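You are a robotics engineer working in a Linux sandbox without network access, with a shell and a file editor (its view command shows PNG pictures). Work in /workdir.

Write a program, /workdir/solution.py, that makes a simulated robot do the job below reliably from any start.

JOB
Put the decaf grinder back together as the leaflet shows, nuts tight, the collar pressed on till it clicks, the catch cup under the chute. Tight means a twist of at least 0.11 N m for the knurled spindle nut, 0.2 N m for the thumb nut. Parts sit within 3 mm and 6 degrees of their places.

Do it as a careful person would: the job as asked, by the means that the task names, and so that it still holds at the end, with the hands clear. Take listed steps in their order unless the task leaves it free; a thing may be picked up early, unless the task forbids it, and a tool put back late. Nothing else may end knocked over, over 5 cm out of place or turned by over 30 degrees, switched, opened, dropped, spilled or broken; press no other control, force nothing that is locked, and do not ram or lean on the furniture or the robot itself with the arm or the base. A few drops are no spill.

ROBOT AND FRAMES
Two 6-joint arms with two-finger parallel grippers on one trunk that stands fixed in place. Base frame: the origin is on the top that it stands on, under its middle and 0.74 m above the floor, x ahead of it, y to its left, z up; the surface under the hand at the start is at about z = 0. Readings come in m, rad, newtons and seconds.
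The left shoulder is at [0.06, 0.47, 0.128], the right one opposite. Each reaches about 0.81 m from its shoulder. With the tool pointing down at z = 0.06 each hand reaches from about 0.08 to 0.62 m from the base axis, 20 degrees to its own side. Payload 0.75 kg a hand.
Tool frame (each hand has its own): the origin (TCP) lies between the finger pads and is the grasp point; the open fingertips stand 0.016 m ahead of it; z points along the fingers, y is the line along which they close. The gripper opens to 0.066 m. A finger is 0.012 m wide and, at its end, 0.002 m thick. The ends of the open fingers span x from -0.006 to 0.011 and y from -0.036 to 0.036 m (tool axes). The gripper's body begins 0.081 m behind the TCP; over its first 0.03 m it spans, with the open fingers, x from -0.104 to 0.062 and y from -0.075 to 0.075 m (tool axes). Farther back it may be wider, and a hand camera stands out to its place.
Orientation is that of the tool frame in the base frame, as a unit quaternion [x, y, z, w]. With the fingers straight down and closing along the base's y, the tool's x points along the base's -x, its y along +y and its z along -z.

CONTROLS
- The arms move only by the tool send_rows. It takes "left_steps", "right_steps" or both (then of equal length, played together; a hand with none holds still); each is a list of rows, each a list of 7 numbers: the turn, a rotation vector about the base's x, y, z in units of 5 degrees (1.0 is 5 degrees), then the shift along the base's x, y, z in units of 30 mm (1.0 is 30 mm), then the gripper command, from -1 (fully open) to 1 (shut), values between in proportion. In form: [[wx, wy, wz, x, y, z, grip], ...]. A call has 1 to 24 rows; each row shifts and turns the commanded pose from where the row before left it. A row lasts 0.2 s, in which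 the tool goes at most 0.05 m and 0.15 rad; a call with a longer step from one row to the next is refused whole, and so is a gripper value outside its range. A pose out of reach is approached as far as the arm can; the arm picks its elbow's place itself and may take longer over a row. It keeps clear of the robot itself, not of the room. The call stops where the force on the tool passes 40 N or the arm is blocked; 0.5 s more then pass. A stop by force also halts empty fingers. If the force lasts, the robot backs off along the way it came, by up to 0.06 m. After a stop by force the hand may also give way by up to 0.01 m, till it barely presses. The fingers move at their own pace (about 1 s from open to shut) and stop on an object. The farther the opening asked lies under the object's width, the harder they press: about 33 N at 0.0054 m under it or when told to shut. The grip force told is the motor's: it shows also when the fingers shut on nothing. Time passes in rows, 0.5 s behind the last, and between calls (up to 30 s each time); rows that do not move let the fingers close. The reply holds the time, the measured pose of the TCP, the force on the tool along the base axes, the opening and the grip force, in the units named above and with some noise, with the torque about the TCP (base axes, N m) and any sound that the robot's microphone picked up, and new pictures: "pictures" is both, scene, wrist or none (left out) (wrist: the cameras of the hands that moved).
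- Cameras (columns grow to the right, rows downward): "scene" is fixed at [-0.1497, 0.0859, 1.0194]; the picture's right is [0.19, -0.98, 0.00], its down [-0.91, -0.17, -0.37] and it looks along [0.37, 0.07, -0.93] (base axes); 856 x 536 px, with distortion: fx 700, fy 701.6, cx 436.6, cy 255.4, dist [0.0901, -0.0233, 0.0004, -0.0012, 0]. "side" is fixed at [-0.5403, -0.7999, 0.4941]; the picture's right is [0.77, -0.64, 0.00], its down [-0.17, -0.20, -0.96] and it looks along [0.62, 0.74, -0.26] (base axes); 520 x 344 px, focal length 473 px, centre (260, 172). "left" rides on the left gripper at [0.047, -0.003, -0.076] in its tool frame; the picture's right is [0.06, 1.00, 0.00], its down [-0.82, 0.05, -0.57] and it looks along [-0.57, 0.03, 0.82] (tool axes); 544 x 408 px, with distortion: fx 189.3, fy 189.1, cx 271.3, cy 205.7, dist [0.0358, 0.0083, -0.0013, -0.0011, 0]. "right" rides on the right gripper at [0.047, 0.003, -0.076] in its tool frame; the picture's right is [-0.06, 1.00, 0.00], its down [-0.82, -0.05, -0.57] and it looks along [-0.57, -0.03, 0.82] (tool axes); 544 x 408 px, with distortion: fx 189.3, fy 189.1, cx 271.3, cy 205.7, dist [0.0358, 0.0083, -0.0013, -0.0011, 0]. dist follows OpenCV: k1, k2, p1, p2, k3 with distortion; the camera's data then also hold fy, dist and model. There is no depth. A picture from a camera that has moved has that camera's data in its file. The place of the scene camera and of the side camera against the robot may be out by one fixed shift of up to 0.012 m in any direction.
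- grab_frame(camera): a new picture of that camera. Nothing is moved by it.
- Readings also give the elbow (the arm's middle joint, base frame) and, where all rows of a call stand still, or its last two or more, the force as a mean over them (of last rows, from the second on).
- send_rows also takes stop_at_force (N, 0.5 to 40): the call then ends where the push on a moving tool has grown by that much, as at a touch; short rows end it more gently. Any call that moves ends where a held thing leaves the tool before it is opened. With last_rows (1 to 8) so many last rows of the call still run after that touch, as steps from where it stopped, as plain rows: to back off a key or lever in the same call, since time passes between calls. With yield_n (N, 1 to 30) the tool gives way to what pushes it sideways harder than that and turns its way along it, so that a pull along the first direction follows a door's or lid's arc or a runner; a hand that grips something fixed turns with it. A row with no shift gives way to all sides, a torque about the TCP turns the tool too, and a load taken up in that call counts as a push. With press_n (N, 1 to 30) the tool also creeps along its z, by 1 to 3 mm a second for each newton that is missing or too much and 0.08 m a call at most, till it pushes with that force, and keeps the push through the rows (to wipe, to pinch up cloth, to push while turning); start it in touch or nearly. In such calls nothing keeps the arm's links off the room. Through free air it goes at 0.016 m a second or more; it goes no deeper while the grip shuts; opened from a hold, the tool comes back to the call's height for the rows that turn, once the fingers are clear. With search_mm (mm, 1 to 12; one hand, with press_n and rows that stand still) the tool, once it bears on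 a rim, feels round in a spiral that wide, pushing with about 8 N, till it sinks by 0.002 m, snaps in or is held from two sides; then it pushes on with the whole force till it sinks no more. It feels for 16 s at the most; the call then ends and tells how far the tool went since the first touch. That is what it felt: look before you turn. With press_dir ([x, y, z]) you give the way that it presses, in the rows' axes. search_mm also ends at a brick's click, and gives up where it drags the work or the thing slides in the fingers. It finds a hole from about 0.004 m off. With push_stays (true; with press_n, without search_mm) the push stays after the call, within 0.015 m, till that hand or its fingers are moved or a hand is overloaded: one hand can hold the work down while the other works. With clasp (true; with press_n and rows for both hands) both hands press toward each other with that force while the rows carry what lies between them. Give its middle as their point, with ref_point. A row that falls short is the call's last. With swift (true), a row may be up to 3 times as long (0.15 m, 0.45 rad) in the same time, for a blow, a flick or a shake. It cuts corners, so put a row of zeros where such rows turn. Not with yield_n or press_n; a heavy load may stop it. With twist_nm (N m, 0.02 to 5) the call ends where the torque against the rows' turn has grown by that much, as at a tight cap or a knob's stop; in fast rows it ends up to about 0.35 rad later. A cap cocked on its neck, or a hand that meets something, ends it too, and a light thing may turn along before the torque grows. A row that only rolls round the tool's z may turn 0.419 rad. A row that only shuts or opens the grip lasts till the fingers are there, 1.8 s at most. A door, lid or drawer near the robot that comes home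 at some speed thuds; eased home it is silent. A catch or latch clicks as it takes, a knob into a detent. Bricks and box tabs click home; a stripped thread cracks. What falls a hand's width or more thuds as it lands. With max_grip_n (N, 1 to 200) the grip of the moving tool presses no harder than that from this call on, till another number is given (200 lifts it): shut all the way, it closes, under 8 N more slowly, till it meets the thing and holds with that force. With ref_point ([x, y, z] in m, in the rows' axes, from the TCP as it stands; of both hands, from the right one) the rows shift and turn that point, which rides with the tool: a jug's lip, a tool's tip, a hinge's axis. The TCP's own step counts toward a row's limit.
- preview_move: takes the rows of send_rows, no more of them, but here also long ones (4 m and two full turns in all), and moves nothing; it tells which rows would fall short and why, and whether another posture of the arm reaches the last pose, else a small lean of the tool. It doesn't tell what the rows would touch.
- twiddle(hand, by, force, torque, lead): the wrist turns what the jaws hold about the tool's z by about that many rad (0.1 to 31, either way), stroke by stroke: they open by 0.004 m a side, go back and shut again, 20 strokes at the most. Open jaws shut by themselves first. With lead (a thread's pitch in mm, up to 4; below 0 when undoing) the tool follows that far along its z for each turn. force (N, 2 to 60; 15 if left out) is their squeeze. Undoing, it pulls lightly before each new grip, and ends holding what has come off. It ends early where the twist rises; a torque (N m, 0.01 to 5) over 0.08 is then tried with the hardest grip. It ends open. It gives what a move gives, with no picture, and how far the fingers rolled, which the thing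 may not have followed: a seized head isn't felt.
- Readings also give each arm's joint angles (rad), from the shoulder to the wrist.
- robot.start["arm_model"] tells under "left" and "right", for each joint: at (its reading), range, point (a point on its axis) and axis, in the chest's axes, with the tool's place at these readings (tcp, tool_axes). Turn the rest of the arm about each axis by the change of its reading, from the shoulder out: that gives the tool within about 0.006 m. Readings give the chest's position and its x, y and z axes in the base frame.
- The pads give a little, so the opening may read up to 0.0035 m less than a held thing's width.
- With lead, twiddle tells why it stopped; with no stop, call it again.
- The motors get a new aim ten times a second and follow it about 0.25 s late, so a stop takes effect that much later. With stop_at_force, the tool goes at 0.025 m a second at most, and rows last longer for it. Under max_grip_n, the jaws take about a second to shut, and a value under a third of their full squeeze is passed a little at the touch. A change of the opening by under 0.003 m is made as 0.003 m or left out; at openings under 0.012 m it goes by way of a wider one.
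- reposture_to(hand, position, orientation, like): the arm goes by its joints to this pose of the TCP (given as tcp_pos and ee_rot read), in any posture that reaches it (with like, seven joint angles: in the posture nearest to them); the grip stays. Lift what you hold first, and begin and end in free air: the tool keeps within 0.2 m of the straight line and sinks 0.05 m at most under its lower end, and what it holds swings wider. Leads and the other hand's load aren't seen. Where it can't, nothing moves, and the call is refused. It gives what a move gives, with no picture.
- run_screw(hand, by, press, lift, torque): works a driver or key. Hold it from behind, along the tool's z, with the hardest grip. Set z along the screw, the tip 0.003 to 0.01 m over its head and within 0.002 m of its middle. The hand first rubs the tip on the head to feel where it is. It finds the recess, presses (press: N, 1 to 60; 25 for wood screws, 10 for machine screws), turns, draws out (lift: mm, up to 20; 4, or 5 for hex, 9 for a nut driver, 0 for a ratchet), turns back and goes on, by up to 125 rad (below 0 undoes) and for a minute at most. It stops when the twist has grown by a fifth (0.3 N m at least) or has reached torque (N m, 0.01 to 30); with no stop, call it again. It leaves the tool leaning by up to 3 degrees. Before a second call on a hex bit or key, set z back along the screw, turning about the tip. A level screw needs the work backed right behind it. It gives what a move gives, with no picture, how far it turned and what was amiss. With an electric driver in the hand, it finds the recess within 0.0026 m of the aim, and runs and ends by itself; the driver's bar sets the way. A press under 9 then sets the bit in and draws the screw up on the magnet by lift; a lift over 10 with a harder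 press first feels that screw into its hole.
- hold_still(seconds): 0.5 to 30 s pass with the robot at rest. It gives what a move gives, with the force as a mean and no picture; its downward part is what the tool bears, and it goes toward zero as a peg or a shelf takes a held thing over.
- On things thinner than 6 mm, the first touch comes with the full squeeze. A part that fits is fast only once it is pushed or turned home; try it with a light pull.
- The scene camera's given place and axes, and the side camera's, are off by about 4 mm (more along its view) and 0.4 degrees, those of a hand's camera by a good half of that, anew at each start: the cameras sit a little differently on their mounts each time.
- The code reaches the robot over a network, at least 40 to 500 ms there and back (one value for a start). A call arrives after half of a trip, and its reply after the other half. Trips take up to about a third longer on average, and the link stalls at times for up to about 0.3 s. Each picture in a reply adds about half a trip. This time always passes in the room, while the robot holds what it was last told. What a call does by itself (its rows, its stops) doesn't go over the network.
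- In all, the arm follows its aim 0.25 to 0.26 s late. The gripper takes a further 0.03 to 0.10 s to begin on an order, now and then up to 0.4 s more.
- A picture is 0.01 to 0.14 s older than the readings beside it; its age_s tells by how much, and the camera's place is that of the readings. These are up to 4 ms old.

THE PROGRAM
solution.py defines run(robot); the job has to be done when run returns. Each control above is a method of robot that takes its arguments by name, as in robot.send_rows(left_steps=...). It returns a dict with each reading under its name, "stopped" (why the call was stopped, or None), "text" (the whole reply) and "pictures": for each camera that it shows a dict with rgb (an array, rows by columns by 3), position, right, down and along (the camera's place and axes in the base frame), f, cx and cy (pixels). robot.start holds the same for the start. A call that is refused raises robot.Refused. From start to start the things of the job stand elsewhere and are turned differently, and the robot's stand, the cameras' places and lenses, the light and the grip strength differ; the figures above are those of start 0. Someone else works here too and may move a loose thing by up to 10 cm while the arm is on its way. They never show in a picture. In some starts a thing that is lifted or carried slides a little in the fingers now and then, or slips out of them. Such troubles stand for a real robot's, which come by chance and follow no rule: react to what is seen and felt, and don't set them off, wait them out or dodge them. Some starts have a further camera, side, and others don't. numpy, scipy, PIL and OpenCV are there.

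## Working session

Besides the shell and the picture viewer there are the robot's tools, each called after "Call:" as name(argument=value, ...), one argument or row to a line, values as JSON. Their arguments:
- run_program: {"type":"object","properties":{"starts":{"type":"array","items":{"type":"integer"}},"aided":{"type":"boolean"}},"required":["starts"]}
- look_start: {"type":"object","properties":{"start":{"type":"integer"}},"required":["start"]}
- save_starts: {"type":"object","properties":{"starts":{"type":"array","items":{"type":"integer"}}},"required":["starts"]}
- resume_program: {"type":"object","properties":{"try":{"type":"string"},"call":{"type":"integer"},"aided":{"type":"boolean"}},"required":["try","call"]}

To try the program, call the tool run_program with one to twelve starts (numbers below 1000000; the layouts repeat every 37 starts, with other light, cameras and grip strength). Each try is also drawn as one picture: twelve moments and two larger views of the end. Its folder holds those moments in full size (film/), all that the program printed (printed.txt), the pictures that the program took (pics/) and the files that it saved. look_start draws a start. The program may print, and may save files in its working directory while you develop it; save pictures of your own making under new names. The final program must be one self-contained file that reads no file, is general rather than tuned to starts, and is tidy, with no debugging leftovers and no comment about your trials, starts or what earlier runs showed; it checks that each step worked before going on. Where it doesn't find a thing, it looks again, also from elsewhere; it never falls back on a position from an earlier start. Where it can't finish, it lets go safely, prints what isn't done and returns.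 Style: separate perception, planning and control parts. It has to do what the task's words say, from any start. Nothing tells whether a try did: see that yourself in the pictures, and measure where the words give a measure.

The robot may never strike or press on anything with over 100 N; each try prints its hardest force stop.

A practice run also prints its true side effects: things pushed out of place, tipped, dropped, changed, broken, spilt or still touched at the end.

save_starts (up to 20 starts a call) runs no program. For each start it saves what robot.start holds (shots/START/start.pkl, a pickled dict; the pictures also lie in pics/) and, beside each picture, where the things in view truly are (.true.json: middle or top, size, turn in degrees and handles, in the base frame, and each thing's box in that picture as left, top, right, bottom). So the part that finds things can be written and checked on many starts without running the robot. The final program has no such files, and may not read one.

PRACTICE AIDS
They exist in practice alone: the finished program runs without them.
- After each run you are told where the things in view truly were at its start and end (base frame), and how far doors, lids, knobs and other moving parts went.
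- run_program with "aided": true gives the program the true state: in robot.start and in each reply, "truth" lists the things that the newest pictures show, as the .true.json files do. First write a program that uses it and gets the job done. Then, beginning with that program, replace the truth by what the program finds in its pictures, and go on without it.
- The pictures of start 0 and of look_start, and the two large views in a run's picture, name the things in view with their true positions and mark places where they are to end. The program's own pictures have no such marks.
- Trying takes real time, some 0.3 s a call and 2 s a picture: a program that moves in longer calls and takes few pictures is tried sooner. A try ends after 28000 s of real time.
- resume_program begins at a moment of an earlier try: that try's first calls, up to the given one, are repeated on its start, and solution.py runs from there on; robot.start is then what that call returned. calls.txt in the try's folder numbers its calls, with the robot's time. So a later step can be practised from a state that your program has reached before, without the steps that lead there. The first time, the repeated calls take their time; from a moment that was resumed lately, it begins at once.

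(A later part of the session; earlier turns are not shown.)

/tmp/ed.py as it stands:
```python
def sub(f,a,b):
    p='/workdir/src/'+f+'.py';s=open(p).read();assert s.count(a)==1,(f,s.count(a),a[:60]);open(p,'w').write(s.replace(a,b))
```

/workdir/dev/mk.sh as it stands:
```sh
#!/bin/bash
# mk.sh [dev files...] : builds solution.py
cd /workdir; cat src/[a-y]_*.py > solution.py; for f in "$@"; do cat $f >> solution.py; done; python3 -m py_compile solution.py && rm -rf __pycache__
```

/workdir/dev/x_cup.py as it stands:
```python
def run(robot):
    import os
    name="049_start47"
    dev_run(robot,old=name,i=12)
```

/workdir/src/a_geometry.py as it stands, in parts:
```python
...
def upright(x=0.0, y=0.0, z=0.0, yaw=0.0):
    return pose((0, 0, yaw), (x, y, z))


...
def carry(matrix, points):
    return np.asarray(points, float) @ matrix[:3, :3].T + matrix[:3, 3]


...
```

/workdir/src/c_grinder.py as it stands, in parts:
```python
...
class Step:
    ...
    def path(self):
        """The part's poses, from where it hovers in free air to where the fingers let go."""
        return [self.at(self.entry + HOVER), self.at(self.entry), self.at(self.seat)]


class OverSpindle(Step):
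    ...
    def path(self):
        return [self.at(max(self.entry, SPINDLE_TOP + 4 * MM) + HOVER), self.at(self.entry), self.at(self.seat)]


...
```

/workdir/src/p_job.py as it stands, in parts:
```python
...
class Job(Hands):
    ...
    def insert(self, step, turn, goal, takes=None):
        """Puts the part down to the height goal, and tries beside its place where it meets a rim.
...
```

```bash
cd /workdir && cat src/p_job.py
```

```text
# ======================================================================================================================
# Control: both arms at the bench
# ======================================================================================================================

@dataclass
class Load:
    """A part in a hand: the tool's pose where it took the part, and the part's pose in the tool frame then and now."""
    arm: Arm
    kind: Kind
    tilt: float
    origin: np.ndarray
    taken: np.ndarray
    held: np.ndarray
    slid: bool = False

    @property
    def place(self):
        return self.arm.tool @ self.held

    def tool_for(self, place):
        return place @ inverse(self.held)

    def points(self):
        return carry(self.held, self.kind.corners)


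class Hands:
    """Looks round the bench, takes parts up and sets them down. One arm works while the other rests."""

    def __init__(self, robot):
        self.robot = robot
        self.arms = {side: Arm(robot, side) for side in SIDES}
        self.bench = Bench()
        self.planner = Planner(self.bench, self.arms)
        self.scene_rig = FixedRig()
        self.tours, self.close_views = 0, []
        self.load, self.failed = None, []

    def bulk(self, arm):
        """The widest opening that a hand has on its next move, and the corners of what it holds."""
        cargo = self.load.points() if self.load and self.load.arm is arm else None
        return max(arm.opening, (1 - arm.grip) * FULL_OPENING / 2), cargo

    def can_go(self, arm, first, then):
        """Whether a free route leads to a pose, and the robot agrees to it and to the way on to a second pose."""
        self.rest(self.planner.other(arm))
        course = self.planner.room(arm, other_rests=False).route(first, *self.bulk(arm))
        return course is not None and arm.can_reach([*course, arm.rig.joints(then)])

    def move(self, arm, tool):
        """Takes an arm along a free route to a pose. From what it meets, it backs off and gives the move up."""
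        for _ in range(3):
            if not arm.anchored:
                arm.anchor()
            room = self.planner.room(arm, other_rests=False)
            course = room.route(tool, *self.bulk(arm))
            if course is not None and not arm.travel(course):
                return
            bumped = course is not None and arm.bumped
            arm.glide(room.way_out(*self.bulk(arm)))
            if bumped:
                raise Mishap(f"the {arm.side} arm has met something on its way")
        raise Mishap(f"the {arm.side} arm finds no free route")

    def rest(self, arm):
        if np.linalg.norm(arm.tool[:3, 3] - rest_pose(arm.side)[:3, 3]) > 0.04:
            self.move(arm, rest_pose(arm.side))

    def go(self, arm, tool):
        self.rest(self.planner.other(arm))
        self.move(arm, tool)

    def rise_and_rest(self):
        for arm in self.arms.values():
            arm.anchor()
            if arm.tool[2, 3] < 0.22:
                arm.glide(lifted(arm.tool, 0.26 - arm.tool[2, 3]), pace=1.0)
        for side in SIDES[::-1]:
            self.rest(self.arms[side])

    def find_motor(self):
        """Finds the motor with a hand's camera. The scene camera may show where to look."""
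        picture = self.robot.grab_frame(camera="scene")["pictures"]["scene"]
        scene = View(picture, self.scene_rig, given_pose(picture))
        self.bench.find_motor(scene)
        for number, arm in product(range(2), self.arms.values()):
            arm.grip = -1.0
            for tool in self.planner.tour(arm, number):
                self.go(arm, tool)
                if self.bench.find_motor(arm.view()):
                    self.bench.sight_motor(scene)
                    return
        if self.bench.motor is None:
            raise Stuck("the grinder's motor is not to be found")

    def tour(self, side):
        """Takes a hand's camera over the bench. Returns its views, and whether they show the motor in its place."""
        arm, views, sightings = self.arms[side], [], 0
        arm.grip = -1.0
        for tool in self.planner.tour(arm, self.tours):
            self.go(arm, tool)
            views.append(arm.view())
            if self.tours == 0 and len(views) < 3:
                self.bench.sight_fingers(views[-1], arm.opening)
            sightings += self.bench.sight_motor(views[-1]) is not None
        return views, sightings > 1

    def look_round(self):
        """Finds out where the hands truly are, and where the parts stand."""
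        in_place = self.tours > 0
        if in_place:
            self.bench.motor_touched()
            left_views, in_place = self.tour("left")
        if not in_place:
            self.find_motor()
            left_views, in_place = self.tour("left")
        right_views, seen_from_right = self.tour("right")
        if not in_place or not (seen_from_right or self.tours):
            raise Mishap("the hands' cameras do not find the motor")
        views, self.close_views = self.close_views + left_views + right_views, []
        self.tours += 1
        wanted = [step.kind for step in STEPS if step not in self.bench.fitted]
        for part, leads in self.bench.take_stock(views, wanted).items():
            missing = wanted.count(part)
            while leads and missing:
                missing -= self.examine(Thing(part, leads.pop(0)))

    def examine(self, thing):
        """Looks from several sides for a part that is thought to lie somewhere. Tells whether it does."""
        views = []
        for arm, tool in self.planner.peeks(thing):
            arm.grip = -1.0
            self.go(arm, tool)
            views.append(arm.view())
        return self.bench.identify(views, thing)

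    def sight(self, arm, thing):
        view = arm.view()
        if not self.bench.sight_thing(view, thing):
            self.close_views = [view]
            raise Mishap(f"the {thing.kind.name} is not where it was seen")

    def choose(self, step, thing):
        """The easiest plan for a part that the robot agrees to, and if possible none that has failed before.

        Where there is none, a close look may show that there is room after all.
        """
        plans = self.planner.plans(step, thing)
        plans.sort(key=lambda plan: plan.cost + 5 * sum(map(plan.resembles, self.failed)))
        refused = []
        for plan in plans:
            arm = plan.arm
            if len(refused) > 30 or (arm, plan.yaw, plan.tilt, plan.lift) in refused:
                continue
            refused.append((arm, plan.yaw, plan.tilt, plan.lift))
            arm.grip = 1 - 2 * open_width(plan.kind) / FULL_OPENING
            if self.can_go(arm, plan.lookout(thing.spot.pose()), plan.grasp(thing.spot.pose())):
                return plan
        if thing.measured or not (peeks := self.planner.peeks(thing)):
            raise Mishap(f"no hand can get at the {thing.kind.name}")
        self.go(*peeks[0])
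        self.sight(peeks[0][0], thing)
        return self.choose(step, thing)

    def approach(self, step, thing):
        """Brings a hand over a part and measures it there. Returns the plan for taking it."""
        kind = thing.kind
        for _ in range(3):
            plan = self.choose(step, thing)
            arm, before = plan.arm, thing.spot.value.copy()
            self.failed.append(plan)
            self.go(arm, plan.lookout(thing.spot.pose()))
            self.failed.pop()
            self.sight(arm, thing)
            turn = wrapped(thing.spot.value[2] - before[2], kind.period) if kind.period else 0.0
            plan.yaw += turn
            cost = self.planner.room(arm, thing).cost([plan.grasp(thing.spot.pose())], open_width(kind))
            if abs(turn) < 0.15 and cost < plan.cost + 6:
                return plan
        raise Mishap(f"there is no room to take the {kind.name}")

    def close_on(self, plan, thing):
        """Comes down round a part, with a last look on the way, and shuts the fingers. Tells whether they hold it."""
        arm, kind = plan.arm, thing.kind
        arm.glide(withdrawn(plan.grasp(thing.spot.pose()), rise(kind) - 0.02))
        self.sight(arm, thing)
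        if kind.period:
            plan.yaw += wrapped(thing.spot.value[2] + plan.skew - plan.yaw, kind.period)
        grasp, tolerance = plan.grasp(thing.spot.pose()), 0.0008 if kind.radius < 0.02 else 0.0014
        arm.sink_to(withdrawn(grasp, rise(kind) - 0.026), tolerance=0.0015, slack=0.003)
        if kind.height - kind.tip > 0.015:
            arm.glide(withdrawn(grasp, 0.006), pace=0.3)
        if arm.sink_to(grasp, tolerance, slack=1.3 * tolerance) < 2.5 * tolerance:
            arm.open_to(0.0)
        if -0.005 < arm.opening - kind.width < 0.003:
            return True
        arm.open_to(open_width(kind))
        arm.glide(withdrawn(arm.tool, rise(kind)))
        return False

    def pick(self, plan, thing):
        arm, kind = plan.arm, thing.kind
        if not any(self.close_on(plan, thing) for _ in range(3)):
            self.failed.append(plan)
            raise Mishap(f"the fingers did not get hold of the {kind.name}")
        held = inverse(arm.tool) @ thing.spot.pose()
        held = pose((held[1, 2] / held[2, 2], 0, 0)) @ held
        held[1, 3] = 0.0
        if plan.turned:
            kind, held = plan.turned[0], held @ plan.turned[1]
        self.bench.things.remove(thing)
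        self.load = Load(arm, kind, plan.tilt, arm.tool, held, held)
        arm.glide(withdrawn(lifted(arm.tool, 0.008), 0.022))
        self.check_hold()

    def check_hold(self):
        if self.load.arm.opening < self.load.kind.width - 0.008:
            raise Slipped(f"the {self.load.kind.name} has slipped out of the fingers")

    def look_at_load(self, proof=GOOD_FIT):
        """Measures how the part lies in the fingers. Returns the view."""
        load = self.load
        self.check_hold()
        view = load.arm.view()
        load.held, moved = self.bench.sight_load(view, load.kind, load.taken, proof)
        change = twist_between(load.taken, load.held)
        load.slid = moved and (np.hypot(*change[:2]) > 0.08 or np.linalg.norm(change[3:]) > 0.005)
        view.screens += [(solid, inverse(load.arm.rig.mount()) @ load.held) for solid in load.kind.solids]
        return view

    def let_go(self, arm, kind, height):
        """Opens the fingers, and draws the hand back till they are this far above where they were."""
        arm.anchor()
        if self.load:
            self.check_hold()
        arm.open_to(release_width(kind))
        self.load = None
        arm.glide(arm.tool @ upright(z=height / min(arm.tool[2, 2], -0.7)))

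    def set_down(self, wished=None):
        """Stands the part on the table, at the wished place if that is free, else at another."""
        load, arm, kind = self.load, self.load.arm, self.load.kind
        places = self.planner.parkings(arm, kind, load.held, wished)[:60]
        place = next((each for each in places if self.can_go(arm, *map(load.tool_for, parking_path(each)))), None)
        if place is None:
            raise Mishap(f"there is no place to set the {kind.name} down")
        self.go(arm, load.tool_for(lifted(place, HOVER)))
        self.look_at_load()
        clear = 0.012 if load.slid else 0.005
        arm.sink_to(load.tool_for(lifted(place, clear)), tolerance=0.002, slack=0.002)
        arm.feel((clear + 0.012) * DOWN, give=0.002)
        standing = Thing(kind, Spot(*load.place[:2, 3], heading(load.place[:, 0])))
        self.let_go(arm, kind, rise(kind))
        self.bench.things.append(standing)

    def put_back(self):
        """Lets the part down where it was taken, or failing that where it is, till it rests on something."""
        load, arm = self.load, self.load.arm
        with suppress(Mishap):
            self.move(arm, lifted(load.origin, HOVER))
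        self.check_hold()
        arm.feel(arm.tool[2, 3] * DOWN, stride=0.003)
        self.let_go(arm, load.kind, rise(load.kind))

    def fetch(self, step):
        """Gets the step's part into the hand that is to fit it."""
        for _ in range(5):
            things = [thing for thing in self.bench.things if thing.kind.part is step.kind]
            if not things:
                self.bench.lost.setdefault(step.kind)
                raise Mishap(f"the {step.kind.name} is not to be seen")
            thing = min(things, key=lambda thing: thing.kind.angle + gap(thing.spot.value, SHOULDER["left"]))
            plan = self.approach(step, thing)
            self.pick(plan, thing)
            if plan.relay is None:
                return
            self.set_down(plan.relay)
            if plan.kind is not step.kind and not self.examine(self.bench.things.pop()):
                raise Mishap(f"the {step.kind.name} is not where it was set down")
        raise Mishap(f"the {step.kind.name} cannot be brought into reach")


# ======================================================================================================================
# The job
# ======================================================================================================================

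class Job(Hands):
    """Goes through the leaflet's steps."""
    NUDGES = [*circle(1.1 * MM, count=6)[[0, 3, 1, 4, 2, 5], :2],
              *circle(2.2 * MM, count=8)[[0, 4, 2, 6, 1, 5, 3, 7], :2]]
    TRIES = 9

    def __init__(self, robot):
        super().__init__(robot)
        self.to_do, self.nudges = list(STEPS), None

    def motor_near(self, view, step):
        """The motor's upright pose, such that the step's place is where this view has it."""
        self.bench.motor_touched()
        seen = self.bench.sight_motor(view)
        if seen is None:
            return self.bench.motor.pose()
        entry = step.at(step.entry)
        return upright(*carry(seen, entry[:3, 3]), heading(seen[:, 0])) @ inverse(entry)

    def take_aim(self, step):
        """Measures the part in the fingers and the motor in one picture. Returns the motor's pose."""
        view = self.look_at_load()
        if self.load.slid:
            raise Mishap(f"the {step.kind.name} has slid in the fingers")
        return self.motor_near(view, step)

    def present(self, step):
        """Holds the part over its place. Returns the turn about its own axis with which it is to go there."""
        load = self.load
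        cost, yaw = self.planner.fitting(self.planner.room(load.arm), step, load.held, load.tilt)
        if cost == np.inf:
            raise Mishap(f"the {step.kind.name} cannot be fitted as it is held")
        self.go(load.arm, load.tool_for(self.bench.motor.pose() @ step.path()[0] @ upright(yaw=yaw)))
        return upright(yaw=yaw)

    def lower(self, step, goal):
        """Lets the part down from its entry till it rests. Tells whether its foot has come to the height goal."""
        load, arm = self.load, self.load.arm

        def down_to(height):
            return (load.place[2, 3] - height) * DOWN

        free = arm.feel(down_to(max(step.entry - 0.008, goal - 0.006)))
        if free and step.entry - goal > 0.02:
            arm.glide(pose(shift=down_to(goal + 0.006)) @ arm.tool, pace=0.25, learn=False)
        if free:
            arm.feel(down_to(goal - 0.008))
        self.look_at_load(SURE_FIT)
        if load.slid and (load.place[2, 2] < np.cos(0.1) or load.place[2, 3] > goal + 0.003):
            raise Mishap(f"the {step.kind.name} has slid in the fingers")
        return load.place[2, 3] < goal + min(0.0045, 0.0018 + 0.17 * (step.entry - goal))

    def insert(self, step, turn, goal, takes=None):
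        """Puts the part down to the height goal, and tries beside its place where it meets a rim.

        takes: a further test of each try, as a function of the motor's pose.
        """
        load, arm = self.load, self.load.arm
        motor = self.take_aim(step)
        for number, nudge in enumerate([(0, 0), (0, 0), *islice(self.nudges, 6)]):
            def tool_at(height):
                return load.tool_for(motor @ upright(*nudge) @ step.at(height) @ turn)

            arm.glide(tool_at(step.entry + 0.009), pace=0.3)
            if number < 2 or number % 3 == 0:
                motor = self.take_aim(step)
            arm.sink_to(tool_at(step.entry + 0.003))
            if self.lower(step, goal) and (takes is None or takes(motor)):
                return
            arm.glide(lifted(arm.tool, max(0.002, step.entry + 0.007 - load.place[2, 3])), pace=0.25)
        raise Mishap(f"the {step.kind.name} does not go into its place")

    def screw(self, step, turn):
        arm = self.load.arm
        room, lean = self.planner.room(arm), self.planner.lean(arm, step)

        def locate(height):
            self.bench.shape.cover(step, height)
            return self.motor_near(arm.view(), step)

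        def takes(motor):
            engaged.append(runner.engage(motor, last_yaw))
            if engaged == [False, False]:
                self.load.kind = fallen(step.kind, np.pi)
                raise Mishap(f"the thread does not take the {step.kind.name} this way up")
            return engaged[-1]

        runner = NutRunner(arm, step, lean, self.planner.arc(room, step, 0.0, lean), locate)
        last_yaw, engaged = self.planner.arc(room, step, self.load.tilt)[1], []
        self.insert(step, turn, step.start, takes)
        self.load = None
        runner.run()

    def press(self, step, turn):
        """Sets the part on, and presses it ever harder till it clicks."""
        arm = self.load.arm
        arm.heard = ""
        self.insert(step, turn, step.seat + 0.003)
        arm.anchor()
        rest = arm.joints + arm.lag.lead(arm.joints, np.array([0, 1, 1, 0, 0, 0]))
        for force in np.arange(6, 36, 3):
            if "snap" in arm.heard or "click" in arm.heard:
                return
            if arm.push(force * DOWN, rest):
                break
        if not arm.is_held_down():
            raise Mishap(f"the {step.kind.name} has not clicked")

    def slide(self, step, turn):
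        """Slides the cup in just above its floor, as far as the hand has room for, and lets it down."""
        load, arm = self.load, self.load.arm
        outside, inside = step.path()[-2] @ turn, step.GLARE @ step.at(step.entry) @ turn
        motor = self.take_aim(step)
        arm.glide(load.tool_for(motor @ lifted(outside, 0.02)), pace=0.4)
        motor = self.take_aim(step)
        arm.sink_to(load.tool_for(motor @ outside), slack=0.001)
        motor = self.take_aim(step)
        arm.glide(load.tool_for(motor @ upright(y=-0.005) @ inside), pace=0.2, learn=False)
        for _ in range(4):
            arm.step(load.tool_for(motor @ inside), learn=False)
            motor = self.take_aim(step)
            if gap(load.place[:3, 3], (motor @ inside)[:3, 3]) < 0.0012:
                break
        if gap(load.place[:3, 3], (motor @ inside)[:3, 3]) > 0.007:
            raise Mishap(f"the {step.kind.name} does not go between its rails")
        arm.feel((load.place[2, 3] - step.seat + 0.004) * DOWN, stride=0.001, give=0.0015)

    def inspect(self, step):
        """Looks from above at the cup between its rails. Returns the shift that it is seen to need."""
        place = carry(self.bench.motor.pose(), [*step.place, 0])
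        for arm, tool in self.planner.peeks(Thing(step.kind, Spot(*place[:2], floor=0.07))):
            self.go(arm, tool)
            self.bench.motor_touched()
            if (shift := self.bench.sight_fitted(arm.view(), step)) is not None:
                return carry(step.GLARE, shift)
        return np.zeros(3)

    def shove(self, step, shift):
        """Straddles the cup's wall with the fingers, and pushes it by a shift as nearly as the room allows."""
        arm, way, straddle = self.planner.straddle(step, shift)
        motor, clear = self.bench.motor.pose(), clearing(step.kind)
        cup = Thing(step.kind, Spot(*carry(motor, [*step.place, 0] - shift)[:2], floor=step.seat))

        def tool_at(push, height=0.0):
            place = upright(*cup.spot.value[:2], step.seat + height, heading(motor[:, 0]))
            return place @ pose(shift=push * way) @ straddle

        arm.grip = 1 - 2 * step.SLOT / FULL_OPENING
        self.go(arm, tool_at(-step.PLAY, clear))
        self.sight(arm, cup)
        arm.sink_to(tool_at(-step.PLAY, clear - 0.015), tolerance=0.001, slack=0.003)
        if arm.sink_to(tool_at(-step.PLAY), tolerance=0.001, slack=0.002) < 0.004:
            for push in [*np.arange(-MM, shift @ way - MM / 2, 1.5 * MM), shift @ way]:
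                arm.step(tool_at(push), learn=False)
            if (tool_at(shift @ way) - arm.tool)[:3, 3] @ motor[:3, :3] @ way > 0.5 * MM:
                arm.step(tool_at(shift @ way), learn=False)
            arm.step(tool_at(shift @ way - step.PLAY), learn=False)
        arm.glide(lifted(arm.tool, clear), pace=0.3)

    def trim(self, step):
        """Pushes the cup nearer to its place while it is seen to be short of it, or to one side."""
        shift = self.inspect(step)
        for _ in range(3):
            if np.hypot(shift[0], max(shift[1], 0.0)) < step.NEAR:
                break
            with suppress(Mishap):
                self.shove(step, shift)
            shift = self.inspect(step)
        if np.linalg.norm(shift) > TOLERANCE:
            raise Stuck(f"the {step.kind.name} stays {np.linalg.norm(shift) / MM:.1f} mm off its place")

    def back_out(self, step):
        """Takes the part back to where it hovered."""
        load, hover = self.load, self.bench.motor.pose() @ step.path()[0]
        shift = hover[:3, 3] - load.place[:3, 3]
        if isinstance(step, Sliding):
            load.arm.glide(pose(shift=shift * [1, 1, 0]) @ lifted(load.arm.tool, 0.001), pace=0.25)
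        load.arm.glide(lifted(load.arm.tool, max(0.002, shift[2])), pace=0.3)

    def put_in_place(self, step):
        arm, turn = self.load.arm, self.present(step)
        try:
            if isinstance(step, Sliding):
                self.slide(step, turn)
            elif isinstance(step, Screwing):
                self.screw(step, turn)
            elif isinstance(step, Clicking):
                self.press(step, turn)
            else:
                self.insert(step, turn, step.seat)
        except Mishap:
            if self.load:
                self.back_out(step)
            raise
        self.let_go(arm, step.kind, clearing(step.kind))
        self.bench.add_fitted(step)
        if isinstance(step, Sliding):
            with suppress(Mishap):
                self.trim(step)

    def recover(self, mishap):
        """Empties the hands after a mishap. Tells whether the bench is still as it is known."""
        load = self.load
        if load is None:
            return False
        if not isinstance(mishap, Slipped):
            with suppress(Mishap):
                self.set_down()
                if load.kind.period is None or load.kind is load.kind.part:
                    return True
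            with suppress(Slipped):
                if self.load:
                    self.check_hold()
                    self.put_back()
        self.bench.lost[load.kind.part], self.load = load.place[:2, 3], None
        return False

    def fit(self, step):
        known, self.nudges, self.failed = self.tours > 0, cycle(self.NUDGES), []
        for _ in range(self.TRIES):
            try:
                if not known:
                    self.look_round()
                self.fetch(step)
                self.put_in_place(step)
                return
            except Mishap as mishap:
                print(f"Trying again: {mishap}.")
                known = self.recover(mishap)
        raise Stuck(f"the {step.kind.name} could not be fitted")

    def clear_away(self):
        """Sets down what is still held, and takes both hands away from the work."""
        if self.load:
            self.recover(None)
        for arm in self.arms.values():
            if arm.grip == 1:
                arm.open_to(min(arm.opening + 0.01, FULL_OPENING))
            self.rest(arm)

    def do(self):
        self.rise_and_rest()
        while self.to_do:
            self.fit(self.to_do[0])
            self.to_do.pop(0)
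```

```bash
cd /workdir && cat dev/h.py && cat dev/r.py && cat /tmp/ed.py && cat src/z_run.py && wc -l src/*
```

```text
# ---- dev harness
import pickle,time,traceback,inspect,builtins
np.set_printoptions(precision=2,suppress=True,linewidth=200)
KINDS = (BEARING, SWEEPER, CONE, BUSH, SPINDLE_NUT, HOUSING, THUMB_NUT, RING, COLLAR, HOPPER, LID, CUP)
BYNAME={k.name:k for k in KINDS}
_LOG=None
def log(*a):
    global _LOG
    _LOG=_LOG or open('log.txt','w');builtins.print(*a,file=_LOG,flush=True)
def print(*a): log('##',*a);builtins.print(*a)
class Log:
    def __init__(s,robot,start):
        s.r=robot;s.start=start;s.Refused=robot.Refused;s.truth={};s.n=0;s.trace=[];s.note(start);s.keys=set(start)
    def note(s,r):
        for n in {t['name'] for t in r.get('truth') or []}: s.truth[n]=[dict(t,call=s.n) for t in r['truth'] if t['name']==n]
    def __getattr__(s,k):
        def f(**kw):
            r=getattr(s.r,k)(**kw);s.n+=1;s.note(r);s.last=r
            s.trace.append((s.n,k,kw,{a:b for a,b in r.items() if a not in('pictures','text','truth')}))
            if k=='preview_move' and 'every row is in reach' not in r['text']: log('   preview:',r['text'][20:120].replace('\n',' '))
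            if k in('send_rows','reposture_to'):
                new={a:r[a] for a in set(r)-s.keys if 'mean force' not in a and 'allow' not in a and 'so far' not in a}
                new={a:b for a,b in new.items() if 'torque' not in str(b)}
                if new or r['stopped'] and 'torque' not in r['stopped']: log('   call',s.n,str(new)[:170],r['stopped'])
            return r
        return f
class DevJob(Job):
    def __init__(s,robot,start=None):
        s.r=Log(robot,start or robot.start);super().__init__(s.r);s.rec=[];s.t0=time.time();s.marks={};s.hook();s.now=''
    def hook(s):
        for a in s.arms.values():
            def f(course,a=a,**k):
                q0=a.joints;r=Arm.follow(a,course,**k)
                s.r.trace[-1][3]['lag']=dict(side=a.side,q0=q0,q=a.joints,aim=a.aim,way=a.way.copy(),goal=course[-1],ok=k.get('learn',True) and a.anchored and not r,by=inspect.stack(0)[1].function);return r
            def v(a=a):
                w=Arm.view(a);s.keep(a.side,inspect.stack(0)[1].function,w.posture,a.opening,a.rig.value.copy());return w
            a.follow=f;a.view=v
    def keep(s,cam,tag,q,opening=None,rig=None):
        p=dict(s.r.last['pictures'][cam]);p['jpg']=cv2.imencode('.jpg',p.pop('rgb'),[cv2.IMWRITE_JPEG_QUALITY,97,cv2.IMWRITE_JPEG_SAMPLING_FACTOR,cv2.IMWRITE_JPEG_SAMPLING_FACTOR_444])[1]
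        s.rec.append(dict(tag=tag+' '+(s.load.kind.name if s.load else s.now),hand=cam,pic=p,q=q,opening=opening,truth=dict(s.r.truth),rig=rig,call=s.r.n,tour=s.tours,
            held=s.load and s.load.taken.copy(),motor=s.bench.motor and s.bench.motor.value.copy(),fitted=len(s.bench.fitted)))
    def tru(s,kind,near=None):
        L=s.r.truth.get(kind.name)
        if not L:return ''
        m=s.r.truth['grinder motor'][0];t=min(L,key=lambda t:gap(t['centre'],m['centre'] if near is None else near))
        loc=carry(inverse(upright(*m['centre'][:2],0,np.radians(m['yaw']))),t['centre'])*1000
        return f"TRUE {t['centre'][:2]} local {loc[:2].round(1)} z {t['foot_top_z']} tilt {t['tilt']} yaw {t['yaw']} (age {s.r.n-t['call']})"
    def look_at_load(s,*a):
        v=super().look_at_load(*a);l=s.bench.last
        log(f'  {s.r.n} load q {l[0]:.2f} {l[1]:.2f} px {l[2]:.1f} {(l[3]*1000).round(0)}',s.load.arm.opening,'SLID' if s.load.slid else '',s.tru(s.load.kind,s.load.place[:3,3]) if l[2]>2 else '');return v
    def motor_near(s,view,step):
        b=s.bench.motor.pose();m=super().motor_near(view,step);l=s.bench.last
        log(f'  {s.r.n} motor q {l[0]:.2f} share {l[1]:.2f} moved {(twist_between(b@step.at(step.entry),m@step.at(step.entry))[2:]*1000).round(1)}');return m
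    def lower(s,step,goal):
        r=super().lower(step,goal);log(f'  {s.r.n} lower {r} foot {s.load.place[2,3]*1000:.1f} goal {goal*1000:.1f} F {s.load.arm.force}');return r
    def pick(s,plan,thing):
        log(f'  {s.r.n} plan',plan.arm.side,f'cost {plan.cost:.1f} yaw {plan.yaw:.2f} tilt {plan.tilt} lift {plan.lift} skew {plan.skew}',None if plan.relay is None else plan.relay[:2,3],f'TURN {plan.kind.angle:.2f}->{(plan.turned[0] if plan.turned else plan.kind).angle:.2f}' if plan.kind.angle else '','at',thing.spot.value*1000,[t['centre'] for t in s.r.truth.get(thing.kind.name,[])]);super().pick(plan,thing)
    def sight(s,arm,thing):
        try: super().sight(arm,thing)
        finally:
            if s.bench.last<.55: log(f'  {s.r.n} sight q {s.bench.last:.2f}',thing.spot.value*1000,[t['centre'] for t in s.r.truth.get(thing.kind.name,[])])
    def close_on(s,plan,thing):
        r=super().close_on(plan,thing)
        if not r: log(f'  {s.r.n} close_on failed')
        return r
    def recover(s,m):
        r=super().recover(m)
        if isinstance(m,Slipped):
            s.r.grab_frame(camera='scene');s.keep('scene','slip',None);log('   SLIP',s.r.truth.get(s.now))
        return r
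    def look_round(s):
        super().look_round();s.r.grab_frame(camera='scene');s.keep('scene','after',None)
        log(f'  {s.r.n} stock',' '.join(f"{t.kind.name.split()[-1][:4]} {getattr(t,'score',0):.2f}"+(f"/{min(gap(t.spot.value,u['centre']) for u in s.r.truth[t.kind.name])*1000:.0f}" if t.kind.name in s.r.truth else '') for t in s.bench.things),len(s.bench.things),'of',13-len(s.bench.fitted))
        for k in KINDS:
            for t in s.r.truth.get(k.name,[]):
                if t['tilt']>8: log('   TIPPED',t)
    def examine(s,thing):
        part,spot=thing.kind.part,thing.spot;n=len(s.rec);r=super().examine(thing);L=s.r.truth.get(part.name,[]);t=min(L,key=lambda t:gap(t['centre'],spot.value)) if L else None;seen=[]
        for e,q,f,sp in s.bench.last:
            key=(round(np.degrees(f.angle)),round(np.degrees(sp.value[2])/30) if f.period else 0)
            if key not in [k for k,_ in seen]: seen.append((key,f'{key[0]}@{np.degrees(sp.value[2]):.0f}:{e:.0f}/{q:.2f}'))
        for x in s.rec[n:]: x['lead']=(part.name,spot.value.copy(),spot.floor,s.r.n)
        log(f'  {s.r.n} examine {part.name} {r} views {len(s.rec)-n}',*[x for _,x in seen[:4]],'TRUE',t and (t['tilt'],t['yaw'],round(gap(t['centre'],(s.bench.things[-1].spot if r else spot).value)*1000),s.r.n-t['call']));return r
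    def inspect(s,step):
        n=len(s.rec);r=super().inspect(step);s.r.grab_frame(camera='scene')
        log(f'  {s.r.n} inspect views {len(s.rec)-n}',s.rec[-1]['hand'],np.array(s.bench.last),'says',(step.place-r[:2])*1000,s.tru(step.kind));return r
    def put_in_place(s,step):
        super().put_in_place(step);log(f'  {s.r.n} fitted',s.tru(step.kind,carry(s.bench.motor.pose(),[*step.place,0])))
    def fit(s,step):
        s.now=step.kind.name;log(f'== {step.kind.name} call {s.r.n} real {time.time()-s.t0:.0f}s');s.mark(STEPS.index(step));super().fit(step)
    def mark(s,i):
        if s.tours: s.marks[i]=(s.r.n,pickle.dumps(dict(rigs={h:a.rig.value for h,a in s.arms.items()},lag={h:(a.lag.state,a.lag.doubt) for h,a in s.arms.items()},motor=s.bench.motor.value,leaflet=s.bench.leaflet,clutter=[c.points for c in s.bench.clutter],
            things=[(t.kind.name,t.spot.value) for t in s.bench.things],grip={h:a.grip for h,a in s.arms.items()})))
    def restore(s,O,i):
        for h,a in s.arms.items():
            a.rig.value=O['rigs'][h].copy();a.lag.state,a.lag.doubt=O['lag'][h];a.grip=O['grip'][h];a.rig.guess=a.rig.value.copy();a.rig.spread=a.rig.spread*.05
        b=s.bench;b.motor=Spot(*O['motor'],.001,.005);b.leaflet=O['leaflet'];b.things=[Thing(BYNAME[n],Spot(*v)) for n,v in O['things']];b.clutter=[Solid(c) for c in O['clutter']];s.tours=1
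        for st in STEPS[:i]: b.add_fitted(st)
        s.r.keys|=set(s.r.start)
    def save(s):
        pickle.dump(dict(rec=s.rec,trace=s.r.trace,marks=s.marks,spot=s.bench.motor and s.bench.motor.value,rigs={h:a.rig.value for h,a in s.arms.items()}),open('rec.pkl','wb'));print('calls',s.r.n,f'real {time.time()-s.t0:.0f}s')
def _wrap(name,fmt):
    old=getattr(NutRunner,name)
    def f(s,*a,**k):
        t=time.time();r=old(s,*a,**k);log(f'   {s.arm.robot.n} {name}',fmt(s,r),f'{time.time()-t:.0f}s');return r
    setattr(NutRunner,name,f)
_wrap('stroke',lambda s,r:f'{s.turned:.1f} twist {s.arm.twist:.2f} {r}')
_wrap('wring',lambda s,r:f'{np.array(s.last)} {s.arm.opening}')
_wrap('engage',lambda s,r:f'{r} rise {1000*(s.arm.robot.trace[-2][3]["left_tcp_pos"][2]-s.arm.robot.trace[-3][3]["left_tcp_pos"][2]):.1f} turned {s.turned:.1f} arc {np.array(s.arc)}')
def dev_run(robot,cls=DevJob,old=None,i=0,steps=None):
    st=None
    if old:
        O=pickle.loads(pickle.load(open(f'/workdir/runs/{old}/rec.pkl','rb'))['marks'][i][1])
        st=robot.send_rows(left_steps=[[0]*6+[O['grip']['left']]],right_steps=[[0]*6+[O['grip']['right']]],pictures='both')
    j=cls(robot,st)
    def work():
        if old:
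            j.restore(O,i)
            for step in STEPS[i:steps]: j.fit(step)
        else: j.do()
    for part in (work,j.clear_away):
        try: part()
        except (Stuck,Mishap) as e: print('Stopped:',e)
        except Exception: log(traceback.format_exc());print(traceback.format_exc()[-300:])
    print('fitted',len(j.bench.fitted));j.save()
def run(robot): dev_run(robot)
def sub(f,a,b):
    p='/workdir/src/'+f+'.py';s=open(p).read();assert s.count(a)==1,(f,s.count(a),a[:60]);open(p,'w').write(s.replace(a,b))


def run(robot):
    job = Job(robot)
    for part in (job.do, job.clear_away):
        try:
            part()
        except (Stuck, Mishap, robot.Refused, np.linalg.LinAlgError) as trouble:
            print(f"Stopped: {trouble}.")
    left = ", ".join(step.kind.name for step in job.to_do)
    print(f"Not in place: {left}." if left else "The grinder is back together.")
   136 src/a_geometry.py
   113 src/b_robot.py
   345 src/c_grinder.py
   180 src/d_fit.py
   135 src/e_survey.py
   153 src/f_overhead.py
   217 src/g_bench.py
   435 src/k_plan.py
   343 src/m_arm.py
   533 src/p_job.py
    11 src/z_run.py
  2601 total
```

```bash
cd /workdir && python3 - <<'E'
import sys;sys.path.insert(0,'/tmp')
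from ed import sub
sub('k_plan','''                way = carry(upright(yaw=turn), [0, 1, 0])
                on_rim''','''                if abs(turn - wished) > 1.0:
                    continue
                way = carry(upright(yaw=turn), [0, 1, 0])
                on_rim''')
E
sed -n 380,410p src/k_plan.py; sed -i 's/name="049_start47"/name="049_start44"/' dev/x_cup.py; dev/mk.sh dev/h.py dev/x_cup.py; for r in 049_start44 049_start47 049_start73 049_start53; do grep -n -A12 '== catch cup' runs/$r/log.txt | cut -c1-170 | tail -8; done
```

```text
                options.append((cost, yaw, arm, tool))
        for cost, yaw, arm, tool in sorted(options, key=lambda option: option[0]):
            if cost < np.inf and all(arm is other and abs(wrapped(yaw - side)) > 1.5 for side, other, _ in peeks):
                peeks.append((yaw, arm, tool))
        return [peek[1:] for peek in peeks[:3]]

    def straddle(self, step, shift):
        """How a cup on the motor is best pushed by a shift, with one finger on either side of its wall.

        Returns the arm, the way of the push and the tool's pose at the touch, both in the cup's frame.
        """
        kind, options = step.kind, []
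        place, wished = self.bench.motor.pose() @ step.at(step.seat), np.arctan2(-shift[0], max(shift[1], 0.0))
        for arm in self.arms.values():
            room = self.room(arm, step)
            for turn, flip, tilt in product(np.arange(-7, 8) / 5, (0, np.pi), np.arange(-4, 5) * 0.15):
                if abs(turn - wished) > 1.0:
                    continue
                way = carry(upright(yaw=turn), [0, 1, 0])
                on_rim = way * (step.SLOT / 2 - kind.radius) + [0, 0, kind.height]
                tool = pointing_down(on_rim, turn + flip, tilt) @ upright(x=-2 * MM, z=2 * MM)
                cost = room.cost([place @ tool, place @ lifted(tool, clearing(kind))], step.SLOT, 0.0)
                options.append((cost + 6 * (turn - wished) ** 2 + abs(tilt), arm, way, tool))
        cost, arm, way, tool = min(options, key=lambda option: option[0])
        if cost == np.inf:
            raise Mishap(f"no hand can get at the {kind.name}")
        return arm, way, tool

    def parkings(self, arm, kind, held, wished=None):
        """Poses on the table to which an arm can bring its part, the best first, and if possible at the wished place.

189-  1064 motor q 0.65 share 0.22 moved [ 2.8  0.7 -0.5  0.2]
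190-  1066 load q 0.88 1.00 px 1.5 [ 1.  4.  6. -1. -3. -2.] 0.0504  
191-  1066 motor q 0.77 share 0.18 moved [12.7  1.7 -0.1 -0.4]
192-  1073 load q 0.88 1.00 px 1.5 [-1.  5.  8. -1. -3. -2.] 0.0504  
193-  1073 motor q 0.84 share 0.13 moved [0. 0. 0. 0.]
194-  1076 load q 0.71 0.83 px 1.5 [ 2.  2.  4. -1. -3. -2.] 0.0504  
195-  1076 motor q 0.88 share 0.36 moved [3.9 0.3 0.4 0.8]
196-  1078 load q 0.79 0.79 px 1.2 [-8.  4.  4. -1. -3. -2.] 0.0504  
176-  870 motor q 0.68 share 0.50 moved [-50.   -3.8   3.2   0.2]
177-  872 load q 0.61 0.77 px 2.1 [ 69.  14. -93.  -0.   2.   1.] 0.0508  TRUE [0.466, 0.157] local [  0.3 -82.2] z [0.033, 0.092] tilt 1 yaw -22.0 (age 0)
178-  872 motor q 0.86 share 0.16 moved [11.4  0.3 -1.1  0.1]
179-  876 load q 0.62 0.67 px 2.1 [ 47.  14. -77.  -1.   1.   1.] 0.0508  TRUE [0.468, 0.158] local [  1.1 -84.3] z [0.015, 0.074] tilt 1 yaw -20.0 (age 0)
180-  876 motor q 0.79 share 0.18 moved [-1.6 -0.4  0.  -0. ]
181-  879 load q 0.75 0.74 px 2.4 [ 54.   6. -59.  -0.   1.   1.] 0.0508  TRUE [0.44, 0.155] local [  0.1 -56.1] z [0.015, 0.073] tilt 0 yaw -22.0 (age 0)
182-  879 motor q 0.96 share 0.11 moved [0. 0. 0. 0.]
183-  900 inspect views 1 left [0.82 0.79] says local [ -0.52 -55.94] TRUE [0.441, 0.154] local [ -1.  -57.1] z [0.012, 0.07] tilt 0 yaw -21.0 (age 0)
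197-  1055 load q 0.98 0.98 px 1.2 [-1. -8. 12.  0.  0. -1.] 0.05  
198-  1055 motor q 0.61 share 0.27 moved [-54.7  -5.9   2.5   0.6]
199-  1057 load q 0.98 0.98 px 1.1 [ 2. -3.  3.  0.  1. -1.] 0.05  
200-  1057 motor q 0.64 share 0.15 moved [37.9  5.  -4.1 -0.8]
201-  1067 load q 1.00 1.00 px 1.2 [ 1. -3.  3.  0.  1. -1.] 0.05  
202-  1067 motor q 0.69 share 0.19 moved [16.9  0.   2.6 -0.5]
203-  1070 load q 0.84 0.72 px 1.7 [-17.  -6.  15.  -1.  -3.   0.] 0.05  
204-  1070 motor q 0.76 share 0.36 moved [ 5.2 -0.2  1.5 -0.6]
165-  786 motor q 0.98 share 0.18 moved [-1.2 -0.9 -0.   0.2]
166-  789 load q 0.82 0.88 px 1.0 [-12.  14.   5.  -1.  -1.   1.] 0.0506  
167-  789 motor q 0.95 share 0.17 moved [ 0.2 -0.2  0.1  0. ]
168-  792 load q 0.63 0.74 px 0.6 [-36.  63.  58.  -3.  -2.   1.] 0.0506  
169-  792 motor q 0.92 share 0.12 moved [0. 0. 0. 0.]
170-  794 load q 0.65 0.72 px 0.7 [-33.  66.  67.  -3.  -2.   1.] 0.0506  
171-  794 motor q 0.88 share 0.12 moved [0. 0. 0. 0.]
172-  814 inspect views 1 left [0.84 0.77] says local [  1.11 -53.41] TRUE [0.147, 0.053] local [  0.1 -55. ] z [0.012, 0.07] tilt 0 yaw 121.0 (age 0)
```

Call:
resume_program(
  try="049_start44",
  call=1023,
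  aided=true,
)

```text
start 44: the program ran to its end; ended at 1998 s after 86 calls; force stops 0; side effects: none; picture: runs/054_start44/film.png
truly, at the start (base frame, m): grinder motor middle [0.414, 0.125, 0.078], turned 89.0 degrees; brass bearing middle [0.414, 0.447, 0.004], turned -179.0 degrees; sweeper middle [0.264, 0.463, 0.005], turned -148.0 degrees; cone burr middle [0.371, 0.333, 0.01], turned 141.0 degrees; red bush middle [0.058, 0.192, 0.005], turned 15.0 degrees; burr housing middle [0.149, 0.095, 0.017], turned -21.0 degrees; ring burr middle [0.532, -0.049, 0.014], turned -58.0 degrees; bean hopper middle [0.351, -0.266, 0.038], turned 80.0 degrees; knobbed lid middle [0.502, -0.143, 0.014], turned 3.0 degrees; catch cup middle [0.4, -0.152, 0.029], turned -64.0 degrees; knurled spindle nut middle [0.229, 0.559, 0.006], turned 93.0 degrees; thumb nut middle [0.2, 0.01, 0.007], turned 84.0 degrees; thumb nut middle [0.218, -0.085, 0.007], turned -90.0 degrees; grind collar middle [0.302, -0.112, 0.015], turned 1.0 degrees; grinder leaflet middle [0.63, 0.261, 0.133], turned -90.0 degrees; tap handle middle [0.335, -0.48, 0.07], turned 90.0 degrees
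truly, at the end (base frame, m): grinder motor middle [0.413, 0.125, 0.078], turned 89.0 degrees; brass bearing middle [0.383, 0.126, 0.104], turned 135.0 degrees; sweeper middle [0.383, 0.126, 0.112], turned 135.0 degrees; cone burr middle [0.382, 0.125, 0.127], turned 126.0 degrees; red bush middle [0.382, 0.126, 0.141], turned 60.0 degrees; burr housing middle [0.382, 0.126, 0.117], turned 89.0 degrees; ring burr middle [0.382, 0.126, 0.128], turned 31.0 degrees; bean hopper middle [0.382, 0.125, 0.183], turned 155.0 degrees; knobbed lid middle [0.383, 0.126, 0.227], turned 62.0 degrees; catch cup middle [0.468, 0.123, 0.041], turned -74.0 degrees; thumb nut middle [0.381, 0.06, 0.115], turned -136.0 degrees; thumb nut middle [0.383, 0.192, 0.115], turned 64.0 degrees; grind collar middle [0.382, 0.126, 0.141], turned 31.0 degrees; tap handle middle [0.275, -0.48, 0.07], turned 90.0 degrees; tap handle middle [0.335, -0.48, 0.07], turned 90.0 degrees; tap handle middle [0.395, -0.48, 0.07], turned 90.0 degrees
fitted 13
calls 85 real 375s
```

```bash
cd /workdir && ls runs | tail -3 && cut -c1-190 runs/054_start44/log.txt | tail -30; cat dev/x_cup.py; tail -5 solution.py
```

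```text
053_start582137
053_start84137
054_start44
== catch cup call 0 real 0s
  6 plan right cost 24.1 yaw 0.79 tilt 0.0 lift 0.0 skew 0.785 [ 0.22 -0.03]  at [ 402.34 -148.07   -0.  ] [[0.4, -0.152, 0.029]]
  17 load q 0.70 0.70 px 0.8 [ 16. -29.  -1.   2.   1.  -1.] 0.0506  
  30 plan left cost 23.0 yaw -1.31 tilt 0.5 lift 0.012 skew -1.83 None  at [216.74 -39.1  520.81] [[0.214, -0.038, 0.029]]
  42 load q 1.00 1.00 px 1.0 [-2.  7. 12. -1. -1.  0.] 0.0508  
  42 motor q 0.57 share 0.36 moved [ 0.5 -0.   1.9 -0.4]
  44 load q 1.00 1.00 px 1.0 [-1.  2.  3. -0. -1.  0.] 0.0508  
  44 motor q 0.81 share 0.25 moved [ 1.7 -0.  -2.7 -0.1]
  47 load q 1.00 1.00 px 1.0 [-2.  2.  2. -0. -1.  0.] 0.0508  
  47 motor q 0.81 share 0.26 moved [-9.4  0.4 -0.8  0.5]
  50 load q 0.78 0.70 px 1.1 [21.  2. 13.  1.  2.  1.] 0.0508  
  50 motor q 0.74 share 0.38 moved [-1.4  3.5 -2.   0.4]
  52 load q 0.77 0.78 px 1.0 [  0.  -6. -11.   0.  -1.  -0.] 0.0506  
  52 motor q 0.72 share 0.39 moved [-2.2 -3.3  1.6  0.3]
  54 load q 0.80 0.80 px 0.9 [ -2. -13. -23.   1.  -1.  -0.] 0.0506  
  54 motor q 0.69 share 0.38 moved [-15.4   0.   -1.5   0.4]
  65 inspect views 1 left [0.83 0.79] says [  0.16 -59.74] TRUE [0.473, 0.124] local [  0. -60.] z [0.012, 0.07] tilt 0 yaw -75.0 (age 0)
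  84 inspect views 1 left [0.79 0.77] says [ -0.61 -55.19] TRUE [0.468, 0.123] local [ -1. -55.] z [0.012, 0.07] tilt 0 yaw -74.0 (age 0)
  84 fitted TRUE [0.468, 0.123] local [ -1. -55.] z [0.012, 0.07] tilt 0 yaw -74.0 (age 0)
## fitted 13
## calls 85 real 375s
def run(robot):
    import os
    name="049_start44"
    dev_run(robot,old=name,i=12)
    print('fitted',len(j.bench.fitted));j.save()
def run(robot):
    import os
    name="049_start44"
    dev_run(robot,old=name,i=12)
```

```bash
cd /workdir && sed -i 's/name="049_start44"/name="049_start73"/' dev/x_cup.py; dev/mk.sh dev/h.py dev/x_cup.py
```

```text
(no output)
```

Call:
resume_program(
  try="049_start73",
  call=1010,
  aided=true,
)

```text
start 73: the program ran to its end; ended at 1661 s after 104 calls; force stops 0; side effects: none; picture: runs/055_start73/film.png
truly, at the start (base frame, m): grinder motor middle [0.39, 0.095, 0.078], turned 85.0 degrees; brass bearing middle [0.368, 0.294, 0.004], turned 81.0 degrees; sweeper middle [0.204, 0.076, 0.005], turned -52.0 degrees; cone burr middle [0.384, 0.359, 0.01], turned 92.0 degrees; red bush middle [0.106, 0.235, 0.005], turned -94.0 degrees; burr housing middle [0.306, 0.525, 0.017], turned 175.0 degrees; ring burr middle [0.23, 0.245, 0.014], turned -42.0 degrees; bean hopper middle [0.454, -0.085, 0.038], turned -13.0 degrees; knobbed lid middle [0.213, -0.257, 0.014], turned 163.0 degrees; catch cup middle [0.573, -0.083, 0.029], turned -25.0 degrees; knurled spindle nut middle [0.474, 0.428, 0.006], turned 180.0 degrees; thumb nut middle [0.334, 0.241, 0.007], turned 23.0 degrees; thumb nut middle [0.398, -0.209, 0.007], turned -140.0 degrees; grind collar middle [0.155, -0.131, 0.015], turned -34.0 degrees; grinder leaflet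 middle [0.623, 0.257, 0.133], turned -89.0 degrees; tap handle middle [0.335, -0.48, 0.07], turned 90.0 degrees
truly, at the end (base frame, m): grinder motor middle [0.387, 0.097, 0.078], turned 86.0 degrees; sweeper middle [0.356, 0.099, 0.112], turned 41.0 degrees; cone burr middle [0.357, 0.099, 0.127], turned 69.0 degrees; burr housing middle [0.356, 0.099, 0.117], turned -95.0 degrees; ring burr middle [0.356, 0.099, 0.128], turned -31.0 degrees; bean hopper middle [0.357, 0.1, 0.183], turned 43.0 degrees; knobbed lid middle [0.357, 0.1, 0.227], turned -158.0 degrees; catch cup middle [0.443, 0.091, 0.041], turned 133.0 degrees; thumb nut middle [0.351, 0.033, 0.115], turned -173.0 degrees; thumb nut middle [0.362, 0.165, 0.115], turned 69.0 degrees; grind collar middle [0.356, 0.099, 0.141], turned -9.0 degrees; tap handle middle [0.275, -0.48, 0.07], turned 90.0 degrees; tap handle middle [0.335, -0.48, 0.07], turned 90.0 degrees; tap handle middle [0.395, -0.48, 0.07], turned 90.0 degrees; tap lever middle [0.275, -0.54, 0.037], turned -90.0 degrees; drying rack middle [0.335, -0.51, 0.019], turned -90.0 degrees
fitted 13
calls 103 real 348s
```

```bash
cd /workdir && ls runs | tail -3 && cut -c1-190 runs/055_start73/log.txt | tail -30
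```

```text
053_start84137
054_start44
055_start73
== catch cup call 0 real 0s
  7 plan right cost 25.9 yaw -2.09 tilt -0.6 lift 0.0 skew -2.094 [ 0.14 -0.05]  at [574.01 -80.72  -0.  ] [[0.573, -0.083, 0.029]]
  20 load q 0.77 0.75 px 2.0 [-79.  45.   2.  -3.  -5.  -1.] 0.05  
   call 31 {'right hand out of reach, approached as far as the arm can': 'row 8 (row 8: joint 5 at its end (1 is at the shoulder); short by 0.004 m and 0.0 rad)'} None
  36 plan left cost 23.5 yaw -1.57 tilt 0.5 lift 0.012 skew 1.303 None  at [  140.54   -52.32 -2873.47] [[0.139, -0.051, 0.029]]
  46 load q 1.00 1.00 px 1.9 [ 26. -14.  12.   1.   1.  -1.] 0.05  
  46 motor q 0.51 share 0.37 moved [ 4.1 -1.8 -1.   0.3]
  48 load q 1.00 1.00 px 2.0 [29. -9.  2.  0.  2. -1.] 0.05  
  48 motor q 0.72 share 0.15 moved [-0.6  0.7  0.2 -0.2]
  52 load q 1.00 1.00 px 2.0 [29. -9.  2.  0.  2. -1.] 0.05  
  52 motor q 0.78 share 0.17 moved [1.1 0.  0.1 0.1]
  55 load q 0.82 0.82 px 2.6 [ 44. -13.   1.   0.   2.  -1.] 0.05  TRUE [0.444, 0.094] local [  2.9 -56. ] z [0.014, 0.075] tilt 3 yaw 136.0 (age 0)
  55 motor q 0.78 share 0.36 moved [-8.9  0.  -0.6  0.2]
  65 inspect views 1 left [0.9  0.77] says [  0.85 -57.07] TRUE [0.444, 0.093] local [ -0.  -57.1] z [0.012, 0.07] tilt 0 yaw 136.0 (age 0)
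  84 inspect views 1 left [0.91 0.77] says [ -0.42 -57.11] TRUE [0.444, 0.091] local [ -2.  -57.3] z [0.012, 0.07] tilt 0 yaw 136.0 (age 0)
  102 inspect views 1 left [0.97 0.75] says [ -0.87 -56.04] TRUE [0.443, 0.091] local [ -2.1 -56.3] z [0.012, 0.07] tilt 0 yaw 133.0 (age 0)
  102 fitted TRUE [0.443, 0.091] local [ -2.1 -56.3] z [0.012, 0.07] tilt 0 yaw 133.0 (age 0)
## fitted 13
## calls 103 real 348s
```

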